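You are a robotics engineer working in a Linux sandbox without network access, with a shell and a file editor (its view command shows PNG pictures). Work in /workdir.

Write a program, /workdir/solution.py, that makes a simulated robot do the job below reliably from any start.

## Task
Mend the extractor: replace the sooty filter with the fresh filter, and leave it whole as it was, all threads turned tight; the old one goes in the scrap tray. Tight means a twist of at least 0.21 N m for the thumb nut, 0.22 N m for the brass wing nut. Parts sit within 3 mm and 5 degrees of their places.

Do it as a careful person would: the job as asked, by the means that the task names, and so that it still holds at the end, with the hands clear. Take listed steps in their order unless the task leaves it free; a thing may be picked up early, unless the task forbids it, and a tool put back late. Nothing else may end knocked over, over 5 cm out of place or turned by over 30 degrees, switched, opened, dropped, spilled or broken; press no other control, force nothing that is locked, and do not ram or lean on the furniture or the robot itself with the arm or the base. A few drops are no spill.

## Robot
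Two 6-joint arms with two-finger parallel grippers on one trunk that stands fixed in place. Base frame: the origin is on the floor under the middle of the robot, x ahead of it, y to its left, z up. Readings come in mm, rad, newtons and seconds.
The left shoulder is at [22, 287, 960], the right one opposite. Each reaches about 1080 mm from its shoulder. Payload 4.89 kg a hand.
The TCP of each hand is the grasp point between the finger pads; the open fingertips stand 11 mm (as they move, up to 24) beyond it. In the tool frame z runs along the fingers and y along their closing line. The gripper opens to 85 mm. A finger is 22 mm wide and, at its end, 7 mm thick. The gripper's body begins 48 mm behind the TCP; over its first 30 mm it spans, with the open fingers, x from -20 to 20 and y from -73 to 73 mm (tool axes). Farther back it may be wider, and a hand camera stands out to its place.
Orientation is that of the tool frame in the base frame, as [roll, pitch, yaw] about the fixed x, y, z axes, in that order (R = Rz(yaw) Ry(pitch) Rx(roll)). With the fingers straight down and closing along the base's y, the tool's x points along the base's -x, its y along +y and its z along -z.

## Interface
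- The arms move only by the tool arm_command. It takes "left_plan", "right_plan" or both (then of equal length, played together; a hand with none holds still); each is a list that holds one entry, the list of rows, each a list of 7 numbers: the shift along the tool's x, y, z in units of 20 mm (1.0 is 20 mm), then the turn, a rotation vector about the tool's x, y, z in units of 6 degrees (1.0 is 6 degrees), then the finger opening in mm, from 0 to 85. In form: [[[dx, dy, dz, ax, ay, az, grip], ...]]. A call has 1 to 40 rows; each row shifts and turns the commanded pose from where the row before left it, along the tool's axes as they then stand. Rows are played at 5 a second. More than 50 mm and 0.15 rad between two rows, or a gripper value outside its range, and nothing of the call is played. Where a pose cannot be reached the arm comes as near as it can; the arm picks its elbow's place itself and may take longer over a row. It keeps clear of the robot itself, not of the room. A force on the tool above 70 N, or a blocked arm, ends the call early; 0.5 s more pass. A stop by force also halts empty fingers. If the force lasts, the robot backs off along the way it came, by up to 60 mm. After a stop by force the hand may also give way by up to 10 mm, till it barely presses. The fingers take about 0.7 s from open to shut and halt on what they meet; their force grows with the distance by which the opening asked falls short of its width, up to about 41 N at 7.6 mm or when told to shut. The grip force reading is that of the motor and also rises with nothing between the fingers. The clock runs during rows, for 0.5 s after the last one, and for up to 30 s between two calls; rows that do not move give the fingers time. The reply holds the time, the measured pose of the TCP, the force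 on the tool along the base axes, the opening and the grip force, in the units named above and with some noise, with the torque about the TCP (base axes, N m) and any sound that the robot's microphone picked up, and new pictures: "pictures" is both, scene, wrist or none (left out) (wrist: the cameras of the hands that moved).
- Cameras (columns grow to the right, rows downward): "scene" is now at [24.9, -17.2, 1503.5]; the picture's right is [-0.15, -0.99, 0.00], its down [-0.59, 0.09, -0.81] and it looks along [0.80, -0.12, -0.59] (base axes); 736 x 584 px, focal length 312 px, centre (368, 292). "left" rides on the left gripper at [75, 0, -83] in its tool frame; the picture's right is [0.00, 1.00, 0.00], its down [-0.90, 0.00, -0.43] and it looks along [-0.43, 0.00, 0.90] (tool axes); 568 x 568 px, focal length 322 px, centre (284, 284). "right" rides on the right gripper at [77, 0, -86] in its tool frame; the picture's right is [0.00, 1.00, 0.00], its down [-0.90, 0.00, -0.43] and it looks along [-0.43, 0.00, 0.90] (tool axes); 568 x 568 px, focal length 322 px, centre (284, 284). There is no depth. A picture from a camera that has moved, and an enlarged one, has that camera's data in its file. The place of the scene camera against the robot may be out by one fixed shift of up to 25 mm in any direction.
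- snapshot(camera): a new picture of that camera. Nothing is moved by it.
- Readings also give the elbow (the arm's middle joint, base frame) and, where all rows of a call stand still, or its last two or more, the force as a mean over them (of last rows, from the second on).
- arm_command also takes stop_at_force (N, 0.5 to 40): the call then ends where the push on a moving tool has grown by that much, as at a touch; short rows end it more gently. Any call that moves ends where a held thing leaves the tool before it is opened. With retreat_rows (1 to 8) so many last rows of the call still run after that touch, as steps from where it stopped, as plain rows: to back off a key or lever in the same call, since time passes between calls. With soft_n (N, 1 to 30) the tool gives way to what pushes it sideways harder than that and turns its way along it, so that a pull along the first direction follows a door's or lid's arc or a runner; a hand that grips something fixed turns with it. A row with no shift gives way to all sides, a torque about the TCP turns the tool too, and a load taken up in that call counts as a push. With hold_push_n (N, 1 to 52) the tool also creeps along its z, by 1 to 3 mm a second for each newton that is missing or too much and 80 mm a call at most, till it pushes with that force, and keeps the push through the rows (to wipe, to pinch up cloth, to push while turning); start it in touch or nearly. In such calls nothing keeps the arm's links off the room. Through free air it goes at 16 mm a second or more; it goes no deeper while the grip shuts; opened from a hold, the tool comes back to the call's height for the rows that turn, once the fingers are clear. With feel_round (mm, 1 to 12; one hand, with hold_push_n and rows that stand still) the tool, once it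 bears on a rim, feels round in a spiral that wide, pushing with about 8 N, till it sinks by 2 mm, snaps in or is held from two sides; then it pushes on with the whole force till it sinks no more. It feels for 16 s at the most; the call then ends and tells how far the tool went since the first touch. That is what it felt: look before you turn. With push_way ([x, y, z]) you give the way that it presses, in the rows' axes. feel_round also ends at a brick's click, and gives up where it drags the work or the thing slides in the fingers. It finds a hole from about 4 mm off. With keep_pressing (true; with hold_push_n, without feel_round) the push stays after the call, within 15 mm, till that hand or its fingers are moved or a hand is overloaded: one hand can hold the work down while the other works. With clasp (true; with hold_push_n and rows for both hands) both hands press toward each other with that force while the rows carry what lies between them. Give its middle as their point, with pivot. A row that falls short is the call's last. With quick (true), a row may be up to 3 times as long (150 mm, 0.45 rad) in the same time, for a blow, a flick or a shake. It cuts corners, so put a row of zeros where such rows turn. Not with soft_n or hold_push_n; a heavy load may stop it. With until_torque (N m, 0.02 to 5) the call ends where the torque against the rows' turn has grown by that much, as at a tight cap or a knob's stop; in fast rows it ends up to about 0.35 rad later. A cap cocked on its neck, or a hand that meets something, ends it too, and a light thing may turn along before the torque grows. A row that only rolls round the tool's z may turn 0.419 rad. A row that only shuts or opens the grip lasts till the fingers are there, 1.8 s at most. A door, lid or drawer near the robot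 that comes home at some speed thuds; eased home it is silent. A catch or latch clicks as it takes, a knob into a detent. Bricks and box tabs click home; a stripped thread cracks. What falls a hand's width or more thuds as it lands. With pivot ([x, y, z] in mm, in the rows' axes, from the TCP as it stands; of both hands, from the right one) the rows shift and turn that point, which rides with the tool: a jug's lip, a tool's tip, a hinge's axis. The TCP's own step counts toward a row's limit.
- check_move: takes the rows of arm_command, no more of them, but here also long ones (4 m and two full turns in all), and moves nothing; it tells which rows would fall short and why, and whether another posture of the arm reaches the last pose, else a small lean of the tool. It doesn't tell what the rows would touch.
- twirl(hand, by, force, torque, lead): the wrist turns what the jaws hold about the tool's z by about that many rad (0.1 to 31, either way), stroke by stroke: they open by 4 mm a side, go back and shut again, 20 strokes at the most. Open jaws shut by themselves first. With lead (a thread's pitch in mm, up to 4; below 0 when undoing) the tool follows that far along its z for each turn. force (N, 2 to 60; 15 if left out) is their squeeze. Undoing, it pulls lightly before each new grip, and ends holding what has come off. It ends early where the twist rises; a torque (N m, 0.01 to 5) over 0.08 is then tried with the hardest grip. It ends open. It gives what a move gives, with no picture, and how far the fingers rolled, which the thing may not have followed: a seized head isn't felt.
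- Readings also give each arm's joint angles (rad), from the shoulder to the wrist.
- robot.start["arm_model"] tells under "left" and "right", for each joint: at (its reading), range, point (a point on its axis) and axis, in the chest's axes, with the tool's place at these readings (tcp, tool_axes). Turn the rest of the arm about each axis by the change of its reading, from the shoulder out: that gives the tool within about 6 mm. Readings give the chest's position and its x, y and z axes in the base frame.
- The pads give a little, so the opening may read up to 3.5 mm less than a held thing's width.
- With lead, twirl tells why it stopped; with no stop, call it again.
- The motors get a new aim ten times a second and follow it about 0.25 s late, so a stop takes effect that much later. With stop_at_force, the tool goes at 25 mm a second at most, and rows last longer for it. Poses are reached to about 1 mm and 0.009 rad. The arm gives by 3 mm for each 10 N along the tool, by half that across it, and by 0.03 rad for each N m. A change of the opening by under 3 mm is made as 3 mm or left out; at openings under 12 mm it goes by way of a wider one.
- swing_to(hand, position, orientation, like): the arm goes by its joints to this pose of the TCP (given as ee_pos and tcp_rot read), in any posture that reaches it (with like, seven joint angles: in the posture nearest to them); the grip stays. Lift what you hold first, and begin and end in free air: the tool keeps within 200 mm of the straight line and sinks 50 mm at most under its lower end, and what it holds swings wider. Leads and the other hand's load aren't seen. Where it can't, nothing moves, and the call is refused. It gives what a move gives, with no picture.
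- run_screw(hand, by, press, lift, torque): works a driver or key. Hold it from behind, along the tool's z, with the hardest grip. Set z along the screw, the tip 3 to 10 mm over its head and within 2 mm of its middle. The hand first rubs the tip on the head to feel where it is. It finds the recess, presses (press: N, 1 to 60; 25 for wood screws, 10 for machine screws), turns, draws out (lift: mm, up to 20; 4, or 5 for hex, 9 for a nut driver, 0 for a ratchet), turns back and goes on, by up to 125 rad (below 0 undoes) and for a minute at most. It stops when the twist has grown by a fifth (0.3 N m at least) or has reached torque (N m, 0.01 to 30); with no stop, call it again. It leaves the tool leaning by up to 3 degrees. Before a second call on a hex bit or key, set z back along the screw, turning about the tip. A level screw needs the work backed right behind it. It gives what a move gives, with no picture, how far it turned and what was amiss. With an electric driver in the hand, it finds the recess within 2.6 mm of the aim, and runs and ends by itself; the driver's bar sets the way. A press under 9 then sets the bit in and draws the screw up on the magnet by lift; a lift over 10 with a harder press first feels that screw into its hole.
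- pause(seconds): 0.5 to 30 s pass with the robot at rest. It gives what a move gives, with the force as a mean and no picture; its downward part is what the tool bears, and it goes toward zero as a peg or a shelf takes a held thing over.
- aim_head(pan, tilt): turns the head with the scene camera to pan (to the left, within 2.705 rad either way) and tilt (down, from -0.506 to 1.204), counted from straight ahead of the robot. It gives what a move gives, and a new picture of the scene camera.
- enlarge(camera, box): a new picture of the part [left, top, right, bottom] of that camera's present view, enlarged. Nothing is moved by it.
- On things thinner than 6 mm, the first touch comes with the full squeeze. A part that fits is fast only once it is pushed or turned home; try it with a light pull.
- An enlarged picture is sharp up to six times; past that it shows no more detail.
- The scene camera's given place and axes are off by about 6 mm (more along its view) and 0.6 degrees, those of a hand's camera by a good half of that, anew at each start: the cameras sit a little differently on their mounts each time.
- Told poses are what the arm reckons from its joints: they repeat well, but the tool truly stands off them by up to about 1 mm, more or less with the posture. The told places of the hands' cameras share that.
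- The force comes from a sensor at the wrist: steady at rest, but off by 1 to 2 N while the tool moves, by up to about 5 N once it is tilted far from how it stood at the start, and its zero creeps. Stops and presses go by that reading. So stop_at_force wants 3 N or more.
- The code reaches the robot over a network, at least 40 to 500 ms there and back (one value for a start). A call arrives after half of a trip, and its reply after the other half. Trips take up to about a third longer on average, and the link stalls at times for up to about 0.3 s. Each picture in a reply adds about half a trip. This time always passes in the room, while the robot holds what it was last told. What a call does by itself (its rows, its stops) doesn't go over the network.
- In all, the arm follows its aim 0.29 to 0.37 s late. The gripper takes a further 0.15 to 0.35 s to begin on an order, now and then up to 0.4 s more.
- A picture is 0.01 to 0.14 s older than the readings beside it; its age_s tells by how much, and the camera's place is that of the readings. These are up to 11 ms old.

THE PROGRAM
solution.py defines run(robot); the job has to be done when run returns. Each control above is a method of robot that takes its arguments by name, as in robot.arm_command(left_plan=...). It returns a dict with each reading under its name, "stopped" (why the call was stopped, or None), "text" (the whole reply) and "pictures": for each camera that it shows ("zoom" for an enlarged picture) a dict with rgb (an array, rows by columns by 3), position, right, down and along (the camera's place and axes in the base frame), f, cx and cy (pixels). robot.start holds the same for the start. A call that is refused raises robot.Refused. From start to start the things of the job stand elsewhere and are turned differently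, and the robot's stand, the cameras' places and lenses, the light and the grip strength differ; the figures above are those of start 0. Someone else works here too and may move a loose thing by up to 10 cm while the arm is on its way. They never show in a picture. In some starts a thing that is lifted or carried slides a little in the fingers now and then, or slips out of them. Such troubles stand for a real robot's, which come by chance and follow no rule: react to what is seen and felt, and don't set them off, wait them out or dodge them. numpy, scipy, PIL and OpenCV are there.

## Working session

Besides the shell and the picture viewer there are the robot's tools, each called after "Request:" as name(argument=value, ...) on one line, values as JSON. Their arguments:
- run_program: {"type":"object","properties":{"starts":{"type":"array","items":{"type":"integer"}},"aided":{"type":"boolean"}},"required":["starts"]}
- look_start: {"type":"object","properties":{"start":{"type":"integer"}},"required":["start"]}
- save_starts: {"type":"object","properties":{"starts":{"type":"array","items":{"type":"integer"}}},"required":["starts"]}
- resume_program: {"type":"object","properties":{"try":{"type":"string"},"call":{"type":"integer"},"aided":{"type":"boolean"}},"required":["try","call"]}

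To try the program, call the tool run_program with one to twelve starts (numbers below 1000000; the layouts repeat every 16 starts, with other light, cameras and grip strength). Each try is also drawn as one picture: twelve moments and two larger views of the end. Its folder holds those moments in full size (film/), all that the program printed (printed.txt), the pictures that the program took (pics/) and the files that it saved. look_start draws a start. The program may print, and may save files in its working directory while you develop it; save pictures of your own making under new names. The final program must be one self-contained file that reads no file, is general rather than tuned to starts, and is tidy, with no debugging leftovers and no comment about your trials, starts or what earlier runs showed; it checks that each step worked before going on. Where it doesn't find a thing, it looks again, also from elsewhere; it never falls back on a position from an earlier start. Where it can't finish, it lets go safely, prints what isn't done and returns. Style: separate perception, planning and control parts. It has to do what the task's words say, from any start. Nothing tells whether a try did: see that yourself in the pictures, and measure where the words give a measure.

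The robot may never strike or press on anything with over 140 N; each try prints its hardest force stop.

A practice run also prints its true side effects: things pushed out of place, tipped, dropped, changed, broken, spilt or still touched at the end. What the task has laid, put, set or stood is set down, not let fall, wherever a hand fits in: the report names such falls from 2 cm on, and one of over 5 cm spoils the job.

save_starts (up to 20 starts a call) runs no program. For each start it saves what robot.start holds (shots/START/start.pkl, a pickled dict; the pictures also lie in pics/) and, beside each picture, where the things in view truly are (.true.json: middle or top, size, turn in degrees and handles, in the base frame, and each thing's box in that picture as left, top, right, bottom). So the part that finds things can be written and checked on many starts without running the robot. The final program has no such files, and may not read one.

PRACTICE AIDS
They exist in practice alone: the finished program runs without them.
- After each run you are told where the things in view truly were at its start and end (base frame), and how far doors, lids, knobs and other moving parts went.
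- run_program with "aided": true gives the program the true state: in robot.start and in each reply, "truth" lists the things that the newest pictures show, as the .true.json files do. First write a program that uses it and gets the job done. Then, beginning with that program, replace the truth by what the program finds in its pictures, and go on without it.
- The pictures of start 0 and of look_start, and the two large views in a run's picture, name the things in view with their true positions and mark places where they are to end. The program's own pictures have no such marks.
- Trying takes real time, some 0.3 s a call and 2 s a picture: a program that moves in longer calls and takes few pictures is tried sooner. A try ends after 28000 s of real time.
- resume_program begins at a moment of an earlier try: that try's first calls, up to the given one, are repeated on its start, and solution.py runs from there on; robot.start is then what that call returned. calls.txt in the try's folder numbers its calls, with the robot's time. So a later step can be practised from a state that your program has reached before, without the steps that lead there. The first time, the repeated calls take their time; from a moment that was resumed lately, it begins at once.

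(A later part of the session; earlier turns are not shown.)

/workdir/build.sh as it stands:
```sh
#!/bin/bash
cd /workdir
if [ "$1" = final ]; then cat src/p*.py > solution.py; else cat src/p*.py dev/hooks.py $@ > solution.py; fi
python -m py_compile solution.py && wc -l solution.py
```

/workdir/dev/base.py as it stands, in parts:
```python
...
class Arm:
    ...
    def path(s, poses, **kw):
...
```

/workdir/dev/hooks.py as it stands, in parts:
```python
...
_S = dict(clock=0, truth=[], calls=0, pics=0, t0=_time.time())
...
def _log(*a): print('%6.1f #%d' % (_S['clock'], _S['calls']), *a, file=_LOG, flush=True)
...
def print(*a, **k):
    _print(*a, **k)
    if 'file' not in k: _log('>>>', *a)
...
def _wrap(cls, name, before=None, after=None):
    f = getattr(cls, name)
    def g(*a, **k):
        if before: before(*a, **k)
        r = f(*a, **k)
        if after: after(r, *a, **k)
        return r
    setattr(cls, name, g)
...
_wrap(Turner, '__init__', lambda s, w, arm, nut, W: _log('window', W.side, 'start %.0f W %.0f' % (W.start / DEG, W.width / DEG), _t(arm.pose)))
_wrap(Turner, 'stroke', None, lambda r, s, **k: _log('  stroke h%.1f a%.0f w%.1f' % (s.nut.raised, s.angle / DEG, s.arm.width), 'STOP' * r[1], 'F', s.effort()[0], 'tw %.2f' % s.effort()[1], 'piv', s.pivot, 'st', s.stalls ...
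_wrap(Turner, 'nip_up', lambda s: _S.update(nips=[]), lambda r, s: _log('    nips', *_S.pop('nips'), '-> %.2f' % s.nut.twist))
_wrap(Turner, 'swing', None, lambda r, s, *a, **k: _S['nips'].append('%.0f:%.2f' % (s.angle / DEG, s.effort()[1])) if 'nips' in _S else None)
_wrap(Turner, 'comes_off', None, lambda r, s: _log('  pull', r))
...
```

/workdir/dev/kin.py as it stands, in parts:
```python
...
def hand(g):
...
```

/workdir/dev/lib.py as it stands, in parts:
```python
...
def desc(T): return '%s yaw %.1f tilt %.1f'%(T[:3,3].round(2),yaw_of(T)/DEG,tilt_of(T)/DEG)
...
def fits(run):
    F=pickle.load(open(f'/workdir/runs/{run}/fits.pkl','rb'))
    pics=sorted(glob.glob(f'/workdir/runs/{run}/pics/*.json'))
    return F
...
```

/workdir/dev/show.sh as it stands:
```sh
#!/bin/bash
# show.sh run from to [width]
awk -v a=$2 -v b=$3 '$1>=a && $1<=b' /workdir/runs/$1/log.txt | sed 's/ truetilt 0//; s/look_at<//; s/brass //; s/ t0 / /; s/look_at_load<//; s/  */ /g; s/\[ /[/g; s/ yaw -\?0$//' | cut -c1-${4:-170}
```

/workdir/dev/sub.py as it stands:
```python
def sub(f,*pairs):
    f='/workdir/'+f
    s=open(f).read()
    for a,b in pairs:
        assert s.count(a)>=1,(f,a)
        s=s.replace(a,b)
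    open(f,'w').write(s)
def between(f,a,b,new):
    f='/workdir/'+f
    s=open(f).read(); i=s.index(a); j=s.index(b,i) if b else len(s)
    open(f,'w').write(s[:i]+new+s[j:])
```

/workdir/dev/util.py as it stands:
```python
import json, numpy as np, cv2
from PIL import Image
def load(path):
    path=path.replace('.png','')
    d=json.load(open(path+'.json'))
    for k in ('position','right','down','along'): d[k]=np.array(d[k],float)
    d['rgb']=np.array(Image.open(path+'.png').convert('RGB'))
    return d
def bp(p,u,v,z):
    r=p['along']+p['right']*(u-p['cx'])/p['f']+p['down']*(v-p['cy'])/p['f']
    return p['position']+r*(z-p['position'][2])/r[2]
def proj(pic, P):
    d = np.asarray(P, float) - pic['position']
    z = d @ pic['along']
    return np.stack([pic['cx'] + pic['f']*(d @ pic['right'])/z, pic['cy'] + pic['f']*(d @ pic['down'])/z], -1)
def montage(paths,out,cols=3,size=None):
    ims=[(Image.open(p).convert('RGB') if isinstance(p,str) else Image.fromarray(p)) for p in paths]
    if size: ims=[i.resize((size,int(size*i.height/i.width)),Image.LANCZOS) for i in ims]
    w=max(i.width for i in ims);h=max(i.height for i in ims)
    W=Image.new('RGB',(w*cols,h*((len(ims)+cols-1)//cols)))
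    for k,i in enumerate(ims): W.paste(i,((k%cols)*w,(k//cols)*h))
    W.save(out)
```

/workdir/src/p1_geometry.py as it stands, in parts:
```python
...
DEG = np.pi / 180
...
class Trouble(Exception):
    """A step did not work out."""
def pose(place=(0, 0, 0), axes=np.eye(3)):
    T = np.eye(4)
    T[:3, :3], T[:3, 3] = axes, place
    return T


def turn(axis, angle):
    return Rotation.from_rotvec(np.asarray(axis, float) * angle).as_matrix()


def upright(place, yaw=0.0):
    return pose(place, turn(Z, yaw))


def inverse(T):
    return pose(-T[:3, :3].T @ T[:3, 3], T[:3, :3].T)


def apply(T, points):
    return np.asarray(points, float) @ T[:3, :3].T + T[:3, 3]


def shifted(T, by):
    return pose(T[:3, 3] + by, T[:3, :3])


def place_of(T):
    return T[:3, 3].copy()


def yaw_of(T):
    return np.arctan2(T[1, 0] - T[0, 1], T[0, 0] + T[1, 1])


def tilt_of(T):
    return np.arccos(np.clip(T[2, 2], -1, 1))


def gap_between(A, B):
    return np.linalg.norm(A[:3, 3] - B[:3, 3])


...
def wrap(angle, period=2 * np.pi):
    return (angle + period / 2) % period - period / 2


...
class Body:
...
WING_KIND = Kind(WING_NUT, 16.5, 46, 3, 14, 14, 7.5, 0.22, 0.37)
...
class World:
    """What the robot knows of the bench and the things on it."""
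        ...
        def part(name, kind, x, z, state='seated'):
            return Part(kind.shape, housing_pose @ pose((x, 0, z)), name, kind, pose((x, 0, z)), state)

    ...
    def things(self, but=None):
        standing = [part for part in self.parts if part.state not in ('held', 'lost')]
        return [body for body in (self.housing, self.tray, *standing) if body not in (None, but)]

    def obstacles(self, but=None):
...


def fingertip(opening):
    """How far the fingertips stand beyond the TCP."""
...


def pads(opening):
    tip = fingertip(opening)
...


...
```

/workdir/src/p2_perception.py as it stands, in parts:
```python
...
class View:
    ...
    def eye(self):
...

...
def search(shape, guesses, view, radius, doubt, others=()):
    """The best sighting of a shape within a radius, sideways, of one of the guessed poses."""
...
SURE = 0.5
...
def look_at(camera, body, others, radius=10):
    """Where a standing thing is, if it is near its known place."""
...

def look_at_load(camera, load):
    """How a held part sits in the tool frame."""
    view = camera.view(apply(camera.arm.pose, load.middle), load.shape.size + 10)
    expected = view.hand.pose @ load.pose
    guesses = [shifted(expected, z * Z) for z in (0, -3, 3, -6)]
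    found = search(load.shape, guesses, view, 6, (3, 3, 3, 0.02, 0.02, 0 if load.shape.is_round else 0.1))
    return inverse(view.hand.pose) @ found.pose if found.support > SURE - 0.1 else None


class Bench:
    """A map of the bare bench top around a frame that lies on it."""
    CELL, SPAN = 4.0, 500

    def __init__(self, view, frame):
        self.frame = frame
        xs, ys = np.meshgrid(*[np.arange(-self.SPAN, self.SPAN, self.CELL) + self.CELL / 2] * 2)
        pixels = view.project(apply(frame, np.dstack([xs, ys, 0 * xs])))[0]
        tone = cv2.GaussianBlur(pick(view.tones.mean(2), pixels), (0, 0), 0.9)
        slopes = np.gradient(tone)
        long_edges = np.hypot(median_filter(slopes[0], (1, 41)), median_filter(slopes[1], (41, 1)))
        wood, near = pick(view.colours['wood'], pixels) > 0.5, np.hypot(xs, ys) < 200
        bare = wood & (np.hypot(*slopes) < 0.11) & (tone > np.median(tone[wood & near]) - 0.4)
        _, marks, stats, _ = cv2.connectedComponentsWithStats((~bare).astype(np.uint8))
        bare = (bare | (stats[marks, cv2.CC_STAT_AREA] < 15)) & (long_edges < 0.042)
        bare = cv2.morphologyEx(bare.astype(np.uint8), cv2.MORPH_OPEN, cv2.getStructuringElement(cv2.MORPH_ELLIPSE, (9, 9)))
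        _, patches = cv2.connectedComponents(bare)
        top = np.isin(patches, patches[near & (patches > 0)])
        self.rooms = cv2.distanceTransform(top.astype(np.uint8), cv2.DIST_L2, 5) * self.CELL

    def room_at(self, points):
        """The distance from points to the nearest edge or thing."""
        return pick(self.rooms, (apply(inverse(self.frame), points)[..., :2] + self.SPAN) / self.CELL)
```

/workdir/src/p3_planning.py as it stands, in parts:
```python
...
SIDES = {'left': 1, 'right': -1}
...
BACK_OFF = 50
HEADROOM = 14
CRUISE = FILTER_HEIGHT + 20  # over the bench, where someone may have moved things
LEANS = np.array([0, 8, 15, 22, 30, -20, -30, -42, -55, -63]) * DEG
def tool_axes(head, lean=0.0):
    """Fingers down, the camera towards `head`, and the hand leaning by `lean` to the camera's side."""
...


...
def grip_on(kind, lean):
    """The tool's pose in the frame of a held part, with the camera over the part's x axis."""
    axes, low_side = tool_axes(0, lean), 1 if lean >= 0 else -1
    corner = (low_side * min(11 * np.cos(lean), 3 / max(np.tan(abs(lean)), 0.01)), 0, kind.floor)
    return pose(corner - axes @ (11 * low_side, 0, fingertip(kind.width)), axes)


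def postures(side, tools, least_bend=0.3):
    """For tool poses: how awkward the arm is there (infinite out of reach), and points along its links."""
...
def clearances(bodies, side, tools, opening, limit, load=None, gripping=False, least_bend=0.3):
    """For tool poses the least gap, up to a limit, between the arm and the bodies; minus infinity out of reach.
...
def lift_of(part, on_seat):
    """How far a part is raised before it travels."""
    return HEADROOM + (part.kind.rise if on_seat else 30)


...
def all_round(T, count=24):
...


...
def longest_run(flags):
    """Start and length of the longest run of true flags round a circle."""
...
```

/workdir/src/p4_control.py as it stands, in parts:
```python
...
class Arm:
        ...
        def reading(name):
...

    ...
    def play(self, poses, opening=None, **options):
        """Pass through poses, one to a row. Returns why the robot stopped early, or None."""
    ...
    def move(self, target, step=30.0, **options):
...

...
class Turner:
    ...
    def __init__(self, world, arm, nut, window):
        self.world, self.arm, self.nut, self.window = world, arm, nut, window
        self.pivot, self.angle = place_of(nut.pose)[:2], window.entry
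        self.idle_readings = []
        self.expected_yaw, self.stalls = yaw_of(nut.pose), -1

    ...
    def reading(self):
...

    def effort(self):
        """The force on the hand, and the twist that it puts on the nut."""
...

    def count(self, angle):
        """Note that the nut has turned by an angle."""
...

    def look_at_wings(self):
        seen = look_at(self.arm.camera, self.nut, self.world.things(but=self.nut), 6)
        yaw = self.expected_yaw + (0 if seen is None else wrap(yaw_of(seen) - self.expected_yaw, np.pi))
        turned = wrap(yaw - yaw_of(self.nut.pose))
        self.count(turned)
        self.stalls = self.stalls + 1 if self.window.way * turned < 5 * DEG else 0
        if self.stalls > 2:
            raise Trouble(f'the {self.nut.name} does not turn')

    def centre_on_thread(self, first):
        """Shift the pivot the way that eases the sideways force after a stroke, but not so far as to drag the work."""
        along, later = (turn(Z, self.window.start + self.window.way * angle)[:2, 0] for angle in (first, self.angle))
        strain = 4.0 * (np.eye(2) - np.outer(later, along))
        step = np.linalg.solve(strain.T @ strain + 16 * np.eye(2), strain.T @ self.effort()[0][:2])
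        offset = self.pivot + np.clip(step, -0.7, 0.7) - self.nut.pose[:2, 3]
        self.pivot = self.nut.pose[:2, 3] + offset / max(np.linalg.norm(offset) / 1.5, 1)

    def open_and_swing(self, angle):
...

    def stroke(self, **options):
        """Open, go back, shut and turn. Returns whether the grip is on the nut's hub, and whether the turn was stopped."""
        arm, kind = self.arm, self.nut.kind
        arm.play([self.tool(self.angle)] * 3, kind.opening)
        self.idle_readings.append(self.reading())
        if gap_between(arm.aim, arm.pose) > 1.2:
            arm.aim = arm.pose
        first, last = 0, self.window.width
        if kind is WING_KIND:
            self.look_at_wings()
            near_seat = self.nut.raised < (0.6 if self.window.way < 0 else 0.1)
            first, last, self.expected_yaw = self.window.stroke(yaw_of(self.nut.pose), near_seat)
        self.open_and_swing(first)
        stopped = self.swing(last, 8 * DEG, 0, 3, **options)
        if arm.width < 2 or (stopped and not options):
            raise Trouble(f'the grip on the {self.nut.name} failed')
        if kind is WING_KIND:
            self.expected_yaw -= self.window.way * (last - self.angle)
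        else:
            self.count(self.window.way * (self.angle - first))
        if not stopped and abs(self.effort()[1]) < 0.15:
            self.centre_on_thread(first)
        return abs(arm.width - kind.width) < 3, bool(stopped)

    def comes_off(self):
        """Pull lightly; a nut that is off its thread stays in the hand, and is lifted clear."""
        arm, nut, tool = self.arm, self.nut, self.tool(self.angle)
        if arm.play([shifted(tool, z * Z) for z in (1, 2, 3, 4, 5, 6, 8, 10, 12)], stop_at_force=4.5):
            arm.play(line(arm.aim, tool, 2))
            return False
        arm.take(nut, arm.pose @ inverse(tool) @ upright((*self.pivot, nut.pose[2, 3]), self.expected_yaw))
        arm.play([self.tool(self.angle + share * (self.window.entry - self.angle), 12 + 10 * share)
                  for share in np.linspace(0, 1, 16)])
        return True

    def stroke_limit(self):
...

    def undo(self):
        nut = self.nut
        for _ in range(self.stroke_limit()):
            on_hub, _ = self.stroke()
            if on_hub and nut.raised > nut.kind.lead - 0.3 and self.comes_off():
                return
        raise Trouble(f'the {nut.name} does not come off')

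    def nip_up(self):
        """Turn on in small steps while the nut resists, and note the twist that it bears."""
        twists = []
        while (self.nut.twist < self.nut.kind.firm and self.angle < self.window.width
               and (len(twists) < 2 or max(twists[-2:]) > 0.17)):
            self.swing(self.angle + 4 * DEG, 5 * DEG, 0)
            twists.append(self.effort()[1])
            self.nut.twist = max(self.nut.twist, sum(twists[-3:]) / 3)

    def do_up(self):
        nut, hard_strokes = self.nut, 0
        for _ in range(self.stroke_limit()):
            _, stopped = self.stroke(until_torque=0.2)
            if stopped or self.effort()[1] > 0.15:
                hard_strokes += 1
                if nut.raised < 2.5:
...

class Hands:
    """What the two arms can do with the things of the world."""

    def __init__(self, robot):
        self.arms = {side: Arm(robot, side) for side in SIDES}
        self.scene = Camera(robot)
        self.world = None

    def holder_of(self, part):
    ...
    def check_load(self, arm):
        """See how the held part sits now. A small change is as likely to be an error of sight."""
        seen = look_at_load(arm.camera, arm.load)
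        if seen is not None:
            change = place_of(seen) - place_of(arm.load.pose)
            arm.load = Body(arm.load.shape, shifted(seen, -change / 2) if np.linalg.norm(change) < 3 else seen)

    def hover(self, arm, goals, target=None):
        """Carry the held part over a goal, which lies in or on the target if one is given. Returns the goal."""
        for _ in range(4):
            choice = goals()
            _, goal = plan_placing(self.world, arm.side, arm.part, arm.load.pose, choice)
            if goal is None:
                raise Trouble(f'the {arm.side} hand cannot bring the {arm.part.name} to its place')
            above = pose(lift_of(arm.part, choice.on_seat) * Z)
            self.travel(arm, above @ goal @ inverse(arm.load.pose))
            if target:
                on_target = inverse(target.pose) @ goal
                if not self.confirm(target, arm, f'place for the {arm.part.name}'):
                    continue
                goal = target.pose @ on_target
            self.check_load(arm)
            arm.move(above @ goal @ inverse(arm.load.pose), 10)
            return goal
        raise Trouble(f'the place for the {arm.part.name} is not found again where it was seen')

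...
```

View /tmp/m.png

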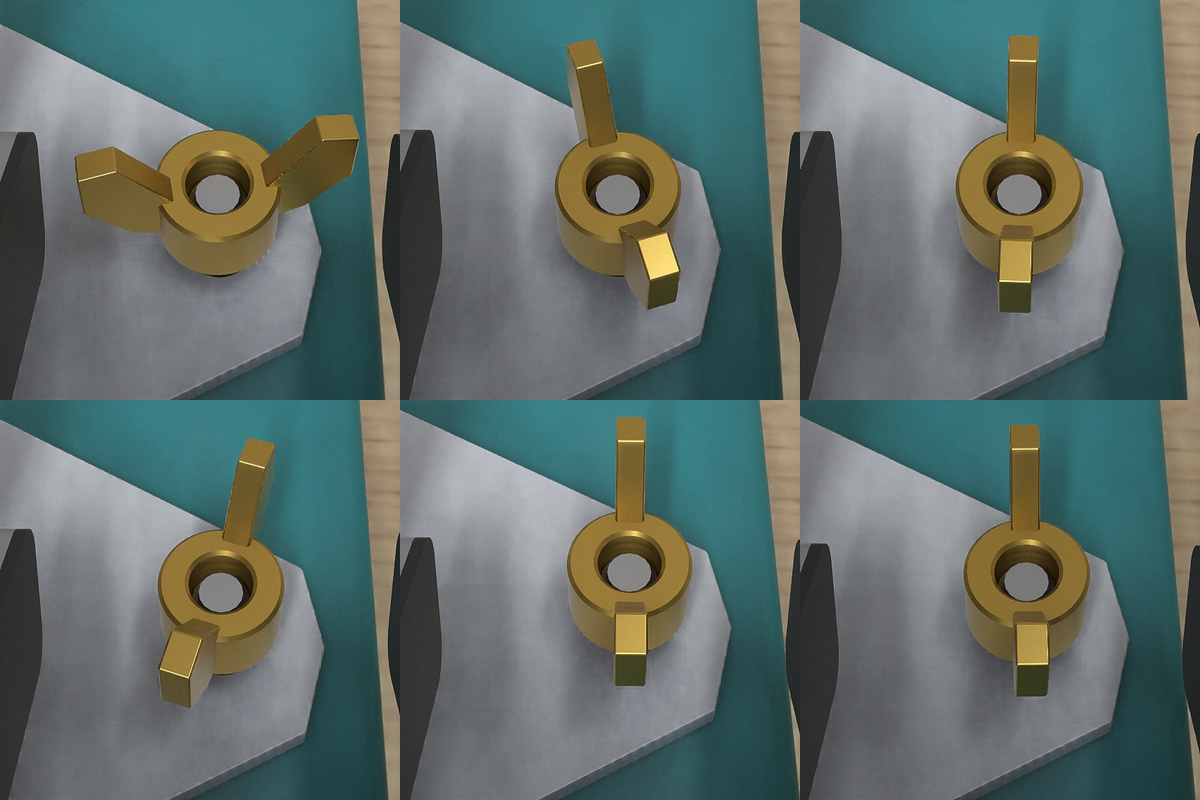

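```bash
cd /workdir && t=$(grep "=== fit cowl" runs/034_start11/log.txt | awk '{print $1}'); dev/show.sh 034_start11 $t 3000 150 | head -24; echo;  t=$(grep "=== fit cowl" runs/034_start1/log.txt | awk '{print $1}'); dev/show.sh 034_start1 $t 3000 190 | head -22; echo; dev/show.sh 034_start4 1740 1800 150
```

```text
1193.4 #498 >>> The thumb nut is tight: it bore 0.36 N m.
1193.4 #498 === fit cowl real 756
1197.7 #499 travel left [518.3 23. 1113.4] h149 l30 off 0.6
1197.7 #500 confirm intake cowl p115 sup 0.81 [545.1 6.9 901.4] y-46 ERR [1.1 -0.1 1.4]
1202.5 #503 approach intake cowl p116 sup 0.83 [544.9 7.3 901.3] y-46 ERR [0.9 0.3 1.3]
1214.8 #507 travel left [766.9 33.8 1277.7] h149 l30 off 0.6
1214.8 #508 confirm extractor housing p117 sup 0.50 [777.4 19.9 900.2] y-46 ERR [6.4 -9.1 0.7]
1216.9 #509 travel left [772.2 23. 1277.7] h149 l30 off 0.5
1216.9 #510 confirm extractor housing p118 sup 0.49 [782.4 9.2 899.9] y-46 ERR [11.4 -19.8 0.4]
1224.1 #512 travel left [350. 450. 1260.] h180 l-0 off 1.7
1224.1 #514 hunt<find extractor housing p121 sup 0.76 [778.7 31.6 894.1] y-46 no truth
1232.6 #515 travel left [764.7 34.5 1277.7] h149 l30 off 2.1
1232.6 #516 confirm extractor housing p122 sup 0.71 [771.9 29.7 900.2] y-46 ERR [0.9 0.7 0.7]
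1232.6 #517 check_load intake cowl p123 sup 0.53 [774.4 27. 1107.2] y-49 ERR [-4.8 2.6 0.2] yaw 2 truetilt 10
1237.7 #519 lower -> 96.7 lat [-0.5 0.1] w 51.6
1240.3 #520 >>> Trying again: the cowl did not go on.
1241.8 #521 travel left [760.8 34.3 1278.3] h153 l30 off 0.7
1241.8 #522 confirm extractor housing p124 sup 0.67 [771.9 29.7 900.3] y-45 ERR [0.9 0.7 0.8] yaw 1
1241.8 #523 check_load intake cowl p125 sup 0.58 [770.6 29.6 1109.3] y-46 ERR [-4.9 1.7 0.3] yaw 2 truetilt 10
1247.2 #525 lower -> 96.6 lat [-1. -0.2] w 51.6
1249.8 #526 >>> Trying again: the cowl did not go on.
1251.2 #527 travel left [760.5 34.1 1278.3] h153 l30 off 0.3
1251.2 #528 confirm extractor housing p126 sup 0.68 [772. 29.4 900.1] y-45 ERR [1. 0.4 0.6] yaw 1
1251.2 #529 check_load intake cowl p127 sup 0.54 [770.6 30. 1108.8] y-46 ERR [-5.4 1.3 0.8] yaw 1 truetilt 10

1073.2 #457 >>> The thumb nut is tight: it bore 0.38 N m.
1073.2 #457 === fit cowl real 714
1077.0 #458 travel left [400.2 42. 1117.1] h150 l15 off 1.8
1077.0 #459 confirm intake cowl p108 sup 0.83 [416.6 32.8 900.7] y-45 ERR [0.6 -0.2 0.7]
1081.7 #462 approach intake cowl p109 sup 0.84 [416.5 32.8 901. ] y-45 ERR [0.5 -0.2 1. ]
1090.1 #466 !! heard: thud
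1090.1 #466 !! stopped stopped in row 5 (left hand): the held thing left the tool; the commanded pose is now the measured one
1090.1 #466 >>> Trying again: the cowl slipped out of the fingers.
1094.7 #470 hunt<locate intake cowl p111 sup 0.83 [452.2 -2. 899.5] y-38 ERR [1.2 0. -0.5]
1102.1 #471 travel left [434.8 5.5 1117.3] h157 l15 off 0.2
1102.1 #472 confirm intake cowl p112 sup 0.83 [452.1 -1.6 901. ] y-38 ERR [1.1 0.4 1. ]
1106.5 #475 approach intake cowl p113 sup 0.83 [452. -1.6 901.1] y-38 ERR [1. 0.4 1.1]
1118.5 #479 travel left [693.6 35.7 1278. ] h150 l15 off 1.4
1118.5 #480 confirm extractor housing p114 sup 0.71 [697.4 33.2 900.7] y-45 ERR [-0.6 0.2 1.2]
1118.5 #481 check_load intake cowl p115 sup 0.83 [700.2 33.2 1109. ] y-47 t1 ERR [1.1 -0.4 0.9] yaw 0 truetilt 1
1129.6 #484 lower -> 0.7 lat [-0.1 -0.3] w 51.9
1133.4 #487 release intake cowl p116 sup 0.87 [697.7 33.2 976.8] y-45 ERR [0.7 0.2 0.8]
1133.4 #487 === fit left wing nut real 747
1140.7 #488 travel left [555.4 -27.2 978.2] h153 l15 off 1.8
1140.7 #489 confirm wing nut p117 sup 0.85 [572.5 -35.9 900.6] y-15 ERR [0.5 0.1 1.1]
1145.1 #492 approach wing nut p118 sup 0.86 [572.3 -35.9 900.4] y-15 ERR [0.3 0.1 0.9]
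1156.4 #496 travel left [632.9 94. 1038.4] h163 l15 off 1.4

1741.1 #781 stroke h0.9 a66 w36.1 F [9.5 2.4 1.1] tw 0.04 piv [827.7 -31. ] st 0 p187 sup 0.60 y25 z979.5 ERR [-1.1 0.7 -1. ] yaw -2
1749.7 #785 stroke h0.7 a66 w16.0 F [9.4 0.4 1.3] tw 0.05 piv [827.6 -31. ] st 0 p188 sup 0.83 y-39 z979.0 ERR [-0.8 0.2 -1.5] yaw 1
1756.8 #789 stroke h0.4 a66 w16.0 F [5.8 -1.1 0.5] tw -0.00 piv [827.6 -31.1] st 0 p189 sup 0.83 y-115 z978.8 ERR [-0.6 0.3 -1.7]
1764.3 #793 stroke h0.3 a28 w36.1 F [10.8 4.7 0.4] tw 0.20 piv [827.6 -31.1] st 0 p190 sup 0.49 y-158 z979.0 ERR [-1.1 0.2 -1.5] yaw -5
1767.0 #796 nips 32:0.18 36:0.10 40:0.08 -> 0.12
1775.2 #800 stroke h0.1 a66 w20.5 F [9.6 -8. 0.6] tw 0.58 piv [827.6 -31.1] st 0 p191 sup 0.82 y167 z978.7 ERR [-0.6 -0.1 -1.8]
1775.2 #800 nips -> 0.12
1784.5 #804 stroke h0.0 a66 w14.8 F [0.8 -18.8 4.3] tw 0.45 piv [827.6 -31.1] st 0 p192 sup 0.64 y87 z978.2 ERR [-0.8 0.7 -1.3] yaw 2
1784.5 #804 nips -> 0.12
1793.2 #808 stroke h0.0 a66 w14.8 F [1.3 -20.2 5.6] tw 0.55 piv [827.6 -31.1] st 1 p193 sup 0.85 y84 z978.3 ERR [-0.5 0.2 -1.2]
1793.2 #808 nips -> 0.12
```

```bash
cd /workdir && cat > dev/t14.py <<'EOF'
import sys; sys.path.insert(0,'/workdir/dev')
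from lib import *
import lib
def grip_d(d):
    def g(kind, lean):
        axes, low_side = tool_axes(0, lean), 1 if lean >= 0 else -1
        c,s=np.cos(lean),max(abs(np.sin(lean)),0.01)
        corner = (low_side * min(11 * c, (7.5*c-d)/s), 0, kind.floor)
        return pose(corner - axes @ (11 * low_side, 0, fingertip(kind.width)), axes)
    return g
for xy in [(769,33),(769,104),(733,68),(698,33),(698,-38)]:
    w=World(upright((*xy,900),-45*DEG)); w.new_filter.state='lost'
    nut=w.wing_nuts[0]; bodies=w.obstacles(but=nut)
    print(xy)
    for d,op in ((2,46),(5,46),(7,46),(7,43)):
        out=[]
        for lean in np.array([15,22,30,40,50,-30,-42,-55,-63,-70])*DEG:
            best=(0,0,'')
            for side in SIDES:
                tools=np.array(all_round(pose(place_of(nut.pose)),180))@grip_d(d)(nut.kind,lean)
                u=np.isfinite(postures(side,tools+(pose(11.5*Z)-np.eye(4)),0.22)[0])
                for o in (op,16):
                    u[u]=clearances(bodies,side,tools[u],o,3,gripping=True,least_bend=0.22)>=3
                f,c=longest_run(u); best=max(best,(2*c-2,2*f,side[0]))
            out.append('%d:%d@%d%s'%(round(lean/DEG),*best))
        print('  d',d,op,' '.join(out))
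EOF
OMP_NUM_THREADS=1 python dev/t14.py; python - <<'EOF'
import sys; sys.path.insert(0,'/workdir/dev')
from lib import *
F=fits('034_start11')
for f in F:
    if f['name']=='intake cowl' and f['call'] in (503,517):
        print(f['call'],f['caller'],desc(f['guesses'][0]),apply(f['guesses'][0],(0,0,86)),[o for o in f['truth'] if 'cowl' in o['name']])
EOF
```

```text
(769, 33)
  d 2 46 15:38@258r 22:42@252r 30:48@246r 40:52@242r 50:58@236r -30:48@66r -42:54@60r -55:58@54r -63:62@50r -70:64@46r
  d 5 46 15:36@260r 22:38@258r 30:42@252r 40:48@246r 50:56@238r -30:42@72r -42:50@64r -55:56@56r -63:60@52r -70:62@48r
  d 7 46 15:8@270r 22:32@264r 30:38@256r 40:46@248r 50:52@242r -30:38@76r -42:48@66r -55:56@58r -63:58@54r -70:60@50r
  d 7 43 15:8@270r 22:34@262r 30:38@256r 40:46@248r 50:54@240r -30:38@76r -42:48@66r -55:56@58r -63:60@52r -70:60@50r
(769, 104)
  d 2 46 15:16@258r 22:30@252r 30:40@246r 40:46@242r 50:54@236r -30:40@66r -42:50@60r -55:56@54r -63:60@50r -70:64@46r
  d 5 46 15:14@260r 22:24@258r 30:34@252r 40:42@246r 50:52@238r -30:34@72r -42:46@64r -55:54@56r -63:58@52r -70:62@48r
  d 7 46 15:0@270r 22:16@264r 30:30@256r 40:40@248r 50:48@242r -30:30@76r -42:44@66r -55:52@58r -63:56@54r -70:60@50r
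  d 7 43 15:0@270r 22:18@262r 30:30@256r 40:40@248r 50:50@240r -30:30@76r -42:44@66r -55:52@58r -63:58@52r -70:60@50r
(733, 68)
  d 2 46 15:50@258r 22:54@252r 30:56@246r 40:60@242r 50:64@236r -30:56@66r -42:60@60r -55:64@54r -63:68@50r -70:70@46r
  d 5 46 15:50@260r 22:48@258r 30:52@252r 40:56@246r 50:62@238r -30:52@72r -42:58@64r -55:62@56r -63:66@52r -70:68@48r
  d 7 46 15:8@270r 22:42@264r 30:48@256r 40:54@248r 50:58@242r -30:48@76r -42:56@66r -55:62@58r -63:64@54r -70:66@50r
  d 7 43 15:8@270r 22:44@262r 30:48@256r 40:54@248r 50:60@240r -30:48@76r -42:56@66r -55:62@58r -63:66@52r -70:66@50r
(698, 33)
  d 2 46 15:92@258r 22:78@252r 30:74@246r 40:72@242r 50:74@236r -30:74@66r -42:72@60r -55:74@54r -63:74@50r -70:76@46r
  d 5 46 15:92@260r 22:74@258r 30:68@252r 40:68@246r 50:72@238r -30:68@72r -42:70@64r -55:72@56r -63:74@52r -70:74@48r
  d 7 46 15:22@304r 22:70@264r 30:66@256r 40:66@248r 50:68@242r -30:66@76r -42:68@66r -55:70@58r -63:72@54r -70:72@50r
  d 7 43 15:22@304r 22:72@262r 30:66@256r 40:66@248r 50:70@240r -30:66@76r -42:68@66r -55:70@58r -63:74@52r -70:72@50r
(698, -38)
  d 2 46 15:104@258r 22:96@252r 30:84@246r 40:76@242r 50:76@236r -30:84@66r -42:78@60r -55:76@54r -63:76@50r -70:78@46r
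  d 5 46 15:102@260r 22:94@258r 30:80@252r 40:74@246r 50:76@238r -30:80@72r -42:74@64r -55:74@56r -63:74@52r -70:76@48r
  d 7 46 15:22@304r 22:94@264r 30:76@256r 40:72@248r 50:72@242r -30:76@76r -42:72@66r -55:72@58r -63:74@54r -70:74@50r
  d 7 43 15:22@304r 22:96@262r 30:76@256r 40:72@248r 50:74@240r -30:76@76r -42:72@66r -55:72@58r -63:76@52r -70:74@50r
503 look_at<approach [545.1    6.94 901.4 ] yaw -45.7 tilt 0.0 [545.1    6.94 987.4 ] [{'name': 'intake cowl', 'centre': [544.0, 7.0, 986.0], 'size': [196.0, 106.0, 172.0], 'yaw': -46.0, 'tilt': 0, 'foot_top_z': [900.0, 1072.0]}]
517 look_at_load<check_load [ 768.39   31.2  1107.67] yaw -46.1 tilt 0.3 [ 768.47   30.75 1193.67] [{'name': 'intake cowl', 'centre': [779.0, 25.0, 1193.0], 'size': [196.0, 106.0, 172.0], 'yaw': -51.0, 'tilt': 10, 'foot_top_z': [1088.0, 1297.0]}]
```

```bash
cd /workdir && python - <<'EOF'
import sys; sys.path.insert(0,'dev')
from sub import *
sub('src/p3_planning.py',
("""    corner = (low_side * min(11 * np.cos(lean), 3 / max(np.tan(abs(lean)), 0.01)), 0, kind.floor)
""","""    corner = (low_side * np.interp(abs(lean) / DEG, (0, 15, 30, 63), (11, 10.5, 4.5, -3.5)), 0, kind.floor)
"""),
('''    """The tool's pose in the frame of a held part, with the camera over the part's x axis."""''',
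 '''    """The tool's pose in the frame of a held part, with the camera over the part's x axis.

    The more the hand leans, the farther the pads' lowest corner must reach past the part's axis.
    """'''),
("HEADROOM = 14\n",""),
("    return HEADROOM + (part.kind.rise if on_seat else 30)","    return (part.kind.rise if on_seat else 30) + 12 + 0.1 * part.shape.size"),
)
between('src/p2_perception.py','def look_at_load','class Bench','''def look_at_load(camera, load):
    """How a held part sits in the tool frame: as it was taken, or slid down and swung between the pads."""
    view = camera.view(apply(camera.arm.pose, load.middle), load.shape.size + 20)
    tool, doubt = view.hand.pose, (3, 3, 3, 0.02, 0.02, 0 if load.shape.is_round else 0.1)
    slid = [shifted(tool @ pose(12 * Z, turn(Y, swing)) @ pose(-12 * Z) @ load.pose, -drop * Z)
            for swing in np.arange(-20, 21, 4) * DEG for drop in (-4, 0, 4, 8, 12)]
    as_taken, moved = (search(load.shape, guesses, view, 6, doubt) for guesses in ([tool @ load.pose], slid))
    found = moved if moved.support > as_taken.support + 0.05 else as_taken
    return inverse(tool) @ found.pose if found.support > SURE - 0.1 else None


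''')
between('src/p4_control.py','    def look_at_wings','    def centre_on_thread','''    def look_at_wings(self):
        seen = look_at(self.arm.camera, self.nut, self.world.things(but=self.nut), 6)
        yaw = self.expected_yaw + (0 if seen is None else wrap(yaw_of(seen) - self.expected_yaw, np.pi))
        turned = wrap(yaw - yaw_of(self.nut.pose))
        self.count(turned)
        self.stalls = self.stalls + 1 if self.window.way * turned < 5 * DEG else 0

''')
between('src/p4_control.py','    def stroke(self, **options)','    def comes_off','''    def stroke(self, drive):
        """Open, go back, shut, and turn by `drive`, which is given the stroke's last angle."""
        arm, kind = self.arm, self.nut.kind
        arm.play([self.tool(self.angle)] * 3, kind.opening)
        self.idle_readings.append(self.reading())
        if gap_between(arm.aim, arm.pose) > 1.2:
            arm.aim = arm.pose
        first, last = 0, self.window.width
        if kind is WING_KIND:
            self.look_at_wings()
            near_seat = self.nut.raised < (0.6 if self.window.way < 0 else 0.1)
            first, last, self.expected_yaw = self.window.stroke(yaw_of(self.nut.pose), near_seat)
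        self.open_and_swing(first)
        drive(last)
        if arm.width < 2:
            raise Trouble(f'the grip on the {self.nut.name} failed')
        if kind is WING_KIND:
            self.expected_yaw -= self.window.way * (last - self.angle)
        else:
            self.count(self.window.way * (self.angle - first))
        if self.angle == last and abs(self.effort()[1]) < 0.15:
            self.centre_on_thread(first)

    def spin(self, last):
        """Turn at one go; when doing the nut up, only till it resists."""
        stopped = self.swing(last, 8 * DEG, 0, 3, **({'until_torque': 0.2} if self.window.way < 0 else {}))
        self.resists = bool(stopped) or self.effort()[1] > 0.15

    def nip(self, last):
        """Turn in small steps till the nut bears a firm twist, and note the most that it bore."""
        self.swing(self.angle, DEG, 0, 3)
        twists = []
        while self.nut.twist < self.nut.kind.firm and self.angle < last:
            if self.swing(min(self.angle + 4 * DEG, last), 5 * DEG, 0):
                raise Trouble(f'the hand met something beside the {self.nut.name}')
            twists.append(self.effort()[1])
            self.nut.twist = max(self.nut.twist, sum(twists[-3:]) / 3)

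''')
between('src/p4_control.py','    def undo(self)','class Hands','''    def undo(self):
        nut = self.nut
        for _ in range(self.stroke_limit()):
            self.stroke(self.spin)
            on_hub = abs(self.arm.width - nut.kind.width) < 3
            if on_hub and nut.raised > nut.kind.lead - 0.3 and self.comes_off():
                return
            if self.stalls > 2:
                break
        raise Trouble(f'the {nut.name} does not come off')

    def do_up(self):
        nut, hard_strokes = self.nut, 0
        for _ in range(self.stroke_limit()):
            self.stroke(self.nip if nut.raised < (2.5 if self.resists else 0.5) else self.spin)
            hard_strokes += nut.twist > 0.2
            if nut.twist >= nut.kind.firm or hard_strokes > 4 or self.stalls > 3:
                break
        if nut.twist < nut.kind.tight + 0.05:
            raise Trouble(f'the {nut.name} does not come tight')


''')
sub('src/p4_control.py',
("        self.idle_readings = []\n","        self.idle_readings, self.resists = [], False\n"),
('''        """See how the held part sits now. A small change is as likely to be an error of sight."""
        seen = look_at_load(arm.camera, arm.load)
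        if seen is not None:
            change = place_of(seen) - place_of(arm.load.pose)
            arm.load = Body(arm.load.shape, shifted(seen, -change / 2) if np.linalg.norm(change) < 3 else seen)
''','''        """See how the held part sits now. False if it has slid; a small change may as well be an error of sight."""
        seen = look_at_load(arm.camera, arm.load)
        if seen is None:
            return True
        change = place_of(seen) - place_of(arm.load.pose)
        is_small = np.linalg.norm(change) < 3 and tilt_of(inverse(arm.load.pose) @ seen) < 3 * DEG
        arm.load = Body(arm.load.shape, shifted(seen, -change / 2) if is_small else seen)
        return is_small
'''),
("""        for _ in range(4):
            choice = goals()
""","""        for _ in range(6):
            choice = goals()
"""),
("""            if target:
                on_target""","""            if not self.check_load(arm):
                continue
            if target:
                on_target"""),
("""            self.check_load(arm)
            arm.move(above""","""            arm.move(above"""))
sub('dev/hooks.py',
("""_wrap(Turner, 'stroke', None, lambda r, s, **k: _log('  stroke h%.1f a%.0f w%.1f' % (s.nut.raised, s.angle / DEG, s.arm.width), 'STOP' * r[1],""",
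"""_wrap(Turner, 'stroke', None, lambda r, s, *a: _log('  stroke h%.1f a%.0f w%.1f' % (s.nut.raised, s.angle / DEG, s.arm.width), 'RES' * int(s.resists),"""),
("""_wrap(Turner, 'nip_up', lambda s: _S.update(nips=[]), lambda r, s: _log(""","""_wrap(Turner, 'nip', lambda s, *a: _S.update(nips=[]), lambda r, s, *a: _log("""),
("""'%.0f:%.2f' % (s.angle / DEG, s.effort()[1])""","""'%.0f:%.0f' % (s.angle / DEG, 100 * s.effort()[1])"""))
EOF
grep -n "HEADROOM" src/*; cat dev/mock.py | head -60
```

```text
import lib
from lib import *
import time, sys
C={0:(698,-38),5:(698,-38),6:(698,-38),8:(698,-38),12:(698,-38),1:(698,33),15:(698,33),2:(627,33),9:(627,33),3:(769,33),4:(769,33),11:(769,33),7:(769,104),10:(663,-2),13:(627,-38),14:(733,68)}
F=[(37,-163),(75,-154),(62,-204),(166,-104),(64,-190),(-47,-177),(73,-153),(87,-125),(176,-196),(182,10),(-1,-124),(186,-88),(198,-7),(178,-78),(205,66),(20,-163)]
out=[]
def tl(T): return 'h%.0f l%.0f'%(head_of(T)/DEG%360,np.degrees(np.arcsin(-T[2,0])))
def init(s,robot,side):
    s.side=side; s.opening=s.last_opening=85; s.part=s.load=None; s.pose=s.aim=home(side); s.width=85; s.camera=type('c',(),{'arm':s})()
def play(s,poses,opening=None,**k):
    s.opening=s.opening if opening is None else opening; s.last_opening=s.opening or s.last_opening
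    bad=~np.isfinite(postures(s.side,np.array(poses),0.1)[0])
    if bad.any(): out.append('[UNREACH %s]'%sys._getframe(1).f_code.co_name)
    s.pose=s.aim=poses[-1]; s.width=s.opening or cur[0].kind.width
Arm.__init__=init; Arm.play=play
def lower(s,tool,catch,depth):
    h=0 if depth==7 else s.part.kind.lead
    s.play([shifted(tool,h*Z)]); return h
Arm.lower=lower
lib.look_at=lambda cam,body,others,radius=10: body.pose
lib.look_at_load=lambda cam,load: load.pose
Camera.__init__=lambda s,*a: None
def undo(s):
    s.nut.pose=shifted(s.nut.pose,7.5*Z); s.nut.raised=7.5; s.angle=s.window.width
    s.expected_yaw=s.window.start+s.angle+10*DEG
    s.arm.play([s.tool(s.angle)],0); s.comes_off(); out.append('U(%s W%.0f %s)'%(s.arm.side[0],s.window.width/DEG,tl(s.arm.pose).split()[1]))
def do_up(s):
    s.nut.pose=shifted(s.nut.pose,-7.5*Z); s.nut.raised=0; s.angle=s.window.width*float(sys.argv[2]) if len(sys.argv)>2 else s.window.width
    y=yaw_of(s.nut.pose)
    s.arm.play([s.tool(s.angle)],0); out.append('T(%s W%.0f %s a%.0f hold%.0f)'%(s.arm.side[0],s.window.width/DEG,tl(s.arm.pose).split()[1],s.window.wing_angle(y)/DEG,min(map(s.window.hold,y-SEATING))/DEG))
Turner.undo=undo; Turner.do_up=do_up
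cur=[None]
_rel=Hands.release
def rel(s,arm,state,T):
    out.append('%s %s %s'%(arm.side[0],tl(arm.pose),apply(inverse(s.world.housing.pose),place_of(T))[:2].round().astype(int) if state=='loose' else '')); _rel(s,arm,state,T)
Hands.release=rel
lib.print=lambda *a: out.append('<<%s>>'%a[0]) if 'tight' not in a[0] and 'replaced' not in a[0] else None
def bench(frame,f,ta):
    B=Bench.__new__(Bench); B.frame=frame
    xs,ys=np.meshgrid(*[np.arange(-500,500,4.)+2]*2)
    top=((xs>-305)&(xs<370)&(ys>-262)&(ys<-80))|((xs>150)&(xs<280)&(ys>-100)&(ys<-20))
    for t in np.linspace(0,1,8): top&=np.hypot(xs-f[0]-t*90,ys-f[1]-t*70)>40
    B.rooms=cv2.distanceTransform(top.astype(np.uint8),cv2.DIST_L2,5)*4
    return B
def run_one(L,f=None):
    out.clear(); t=time.time()
    job=Job(type('r',(),{'Refused':KeyError})())
    def survey():
        w=job.world=job.hands.world=World(upright((*C[L],900),-45*DEG)); fr=w.housing.pose
        w.tray=Body(TRAY,fr@pose((-182 if L==5 else -215,0,0))); w.bench=bench(fr,F[L],0)
        w.new_filter.pose=fr@pose((*(f or F[L]),0)); w.new_filter.state='loose'
        job.reserved=[Body(COWL,parking_goals(w,w.cowl).poses[0])]
    job.survey=survey
    ins=job.insist
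    def insist(step,part):
        cur[0]=part; out.append('|'+step.__name__[0]+':'+part.name[:3]); ins(step,part)
    job.insist=insist
    job.do()
    print(L,C[L],' '.join(out),'%.0fs'%(time.time()-t),flush=True)
if __name__=='__main__':
```

```bash
cd /workdir && python - <<'EOF'
import sys; sys.path.insert(0,'dev')
from sub import *
sub('src/p4_control.py',
("""        stopped = self.swing(last, 8 * DEG, 0, 3, **({'until_torque': 0.2} if self.window.way < 0 else {}))
        self.resists""","""        options = {'until_torque': 0.2} if self.window.way < 0 else {}
        stopped = self.swing(last, 8 * DEG, 0, 3, **options)
        if stopped and not options:
            raise Trouble(f'the hand met something beside the {self.nut.name}')
        self.resists"""))
EOF
export OMP_NUM_THREADS=1; (python dev/mock.py "[3,7,14,1]" > /tmp/m1.txt 2>&1 &) ; python dev/mock.py "[4,11,0,13]" > /tmp/m2.txt 2>&1; sleep 5; cat /tmp/m1.txt /tmp/m2.txt | sed 's/\[[-0-9 ]*\]//g' | cut -c1-520; ./build.sh
```

```text
3 (769, 33) |p:rig U(r W58 l-63) r h125 l-63  |p:lef U(l W114 l15) l h155 l15  |p:cow l h165 l30  |p:thu U(l W180 l8) l h155 l8  |p:lid r h180 l15  |s:soo l h165 l15  |f:fre r h210 l22  |f:lid r h210 l15  |f:thu r h210 l15  |t:thu T(l W180 l8 a156 hold51) |f:cow l h150 l30  |f:lef l h163 l15  |t:lef T(l W114 l15 a107 hold34) |f:rig r h108 l-30  |t:rig T(r W58 l-63 a82 hold3) 20s
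7 (769, 104) |p:rig U(r W56 l-63) r h95 l-63  |p:lef U(l W114 l15) l h155 l15  |p:cow l h165 l22  |p:thu U(l W180 l-0) l h155 l-0  |p:lid r h180 l30  |s:soo l h180 l15  |f:fre l h165 l8  |f:lid r h210 l22  |f:thu l h165 l8  |t:thu T(l W180 l-0 a1 hold26) |f:cow l h165 l22  |f:lef l h168 l15  |t:lef T(l W114 l15 a102 hold39) |f:rig r h103 l-42  |t:rig T(r W56 l-63 a85 hold-2) 14s
14 (733, 68) |p:rig U(r W64 l-63) r h305 l-63  |p:lef U(l W114 l15) l h155 l15  |p:cow l h165 l22  |p:thu U(l W180 l-0) l h155 l-0  |p:lid r h180 l15  |s:soo l h180 l8  |f:fre r h210 l30  |f:lid r h210 l15  |f:thu r h210 l15  |t:thu T(l W180 l-0 a162 hold45) |f:cow l h150 l22  |f:lef l h168 l22  |t:lef T(l W114 l15 a102 hold39) |f:rig r h113 l-30  |t:rig T(r W64 l-63 a83 hold8) 33s
1 (698, 33) |p:rig U(r W92 l15) r h185 l15  |p:lef U(l W114 l15) l h155 l15  |p:cow l h165 l22  |p:thu U(l W180 l-0) l h155 l-0  |p:lid r h180 l8  |s:soo l h165 l8  |f:fre l h165 l8  |f:lid r h210 l8  |f:thu l h165 l-0  |t:thu T(l W180 l-0 a160 hold47) |f:cow l h150 l15  |f:lef l h163 l15  |t:lef T(l W114 l15 a107 hold34) |f:rig r h323 l15  |t:rig T(r W92 l15 a105 hold14) 25s
4 (769, 33) |p:rig U(r W56 l-55) r h95 l-55  |p:lef U(l W114 l15) l h155 l15  |p:cow l h165 l30  |p:thu U(l W180 l8) l h155 l8  |p:lid r h180 l15  |s:soo l h165 l15  |f:fre l h165 l15  |f:lid r h210 l15  |f:thu l h165 l8  |t:thu T(l W180 l8 a156 hold51) |f:cow l h150 l30  |f:lef l h163 l15  |t:lef T(l W114 l15 a107 hold34) |f:rig r h108 l-30  |t:rig T(r W58 l-63 a82 hold3) 20s
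11 (769, 33) |p:rig U(r W58 l-63) r h125 l-63  |p:lef U(l W114 l15) l h155 l15  |p:cow l h165 l30  |p:thu U(l W180 l8) l h155 l8  |p:lid r h180 l15  |s:soo l h165 l15  |f:fre r h210 l22  |f:lid r h210 l15  |f:thu r h210 l15  |t:thu T(l W180 l8 a156 hold51) |f:cow l h150 l30  |f:lef l h163 l15  |t:lef T(l W114 l15 a107 hold34) |f:rig r h108 l-30  |t:rig T(r W58 l-63 a82 hold3) 16s
0 (698, -38) |p:rig U(r W104 l15) r h215 l15  |p:lef U(l W114 l15) l h155 l15  |p:cow r h150 l22  |p:thu U(r W180 l-0) r h185 l-0  |p:lid r h195 l-0  |s:soo l h165 l15  |f:fre r h195 l8  |f:lid r h195 l-0  |f:thu r h195 l-0  |t:thu T(r W180 l-0 a-10 hold37) |f:cow r h225 l22  |f:lef l h158 l15  |t:lef T(l W114 l15 a112 hold29) |f:rig r h328 l15  |t:rig T(r W104 l15 a112 hold19) 27s
13 (627, -38) |p:rig U(r W114 l-30) r h185 l-30  |p:lef U(l W114 l15) l h155 l15  |p:cow r h210 l8  |p:thu U(l W180 l-0) l h125 l-0  |p:lid r h180 l-0  |s:soo r h225 l-0  |f:fre r h210 l-0  |f:lid r h210 l-0  |f:thu l h150 l-0  |t:thu T(l W180 l-0 a2 hold25) |f:cow r h210 l8  |f:lef l h153 l15  |t:lef T(l W114 l15 a117 hold24) |f:rig r h188 l-20  |t:rig T(r W114 l-30 a82 hold59) 29s
1718 solution.py
```

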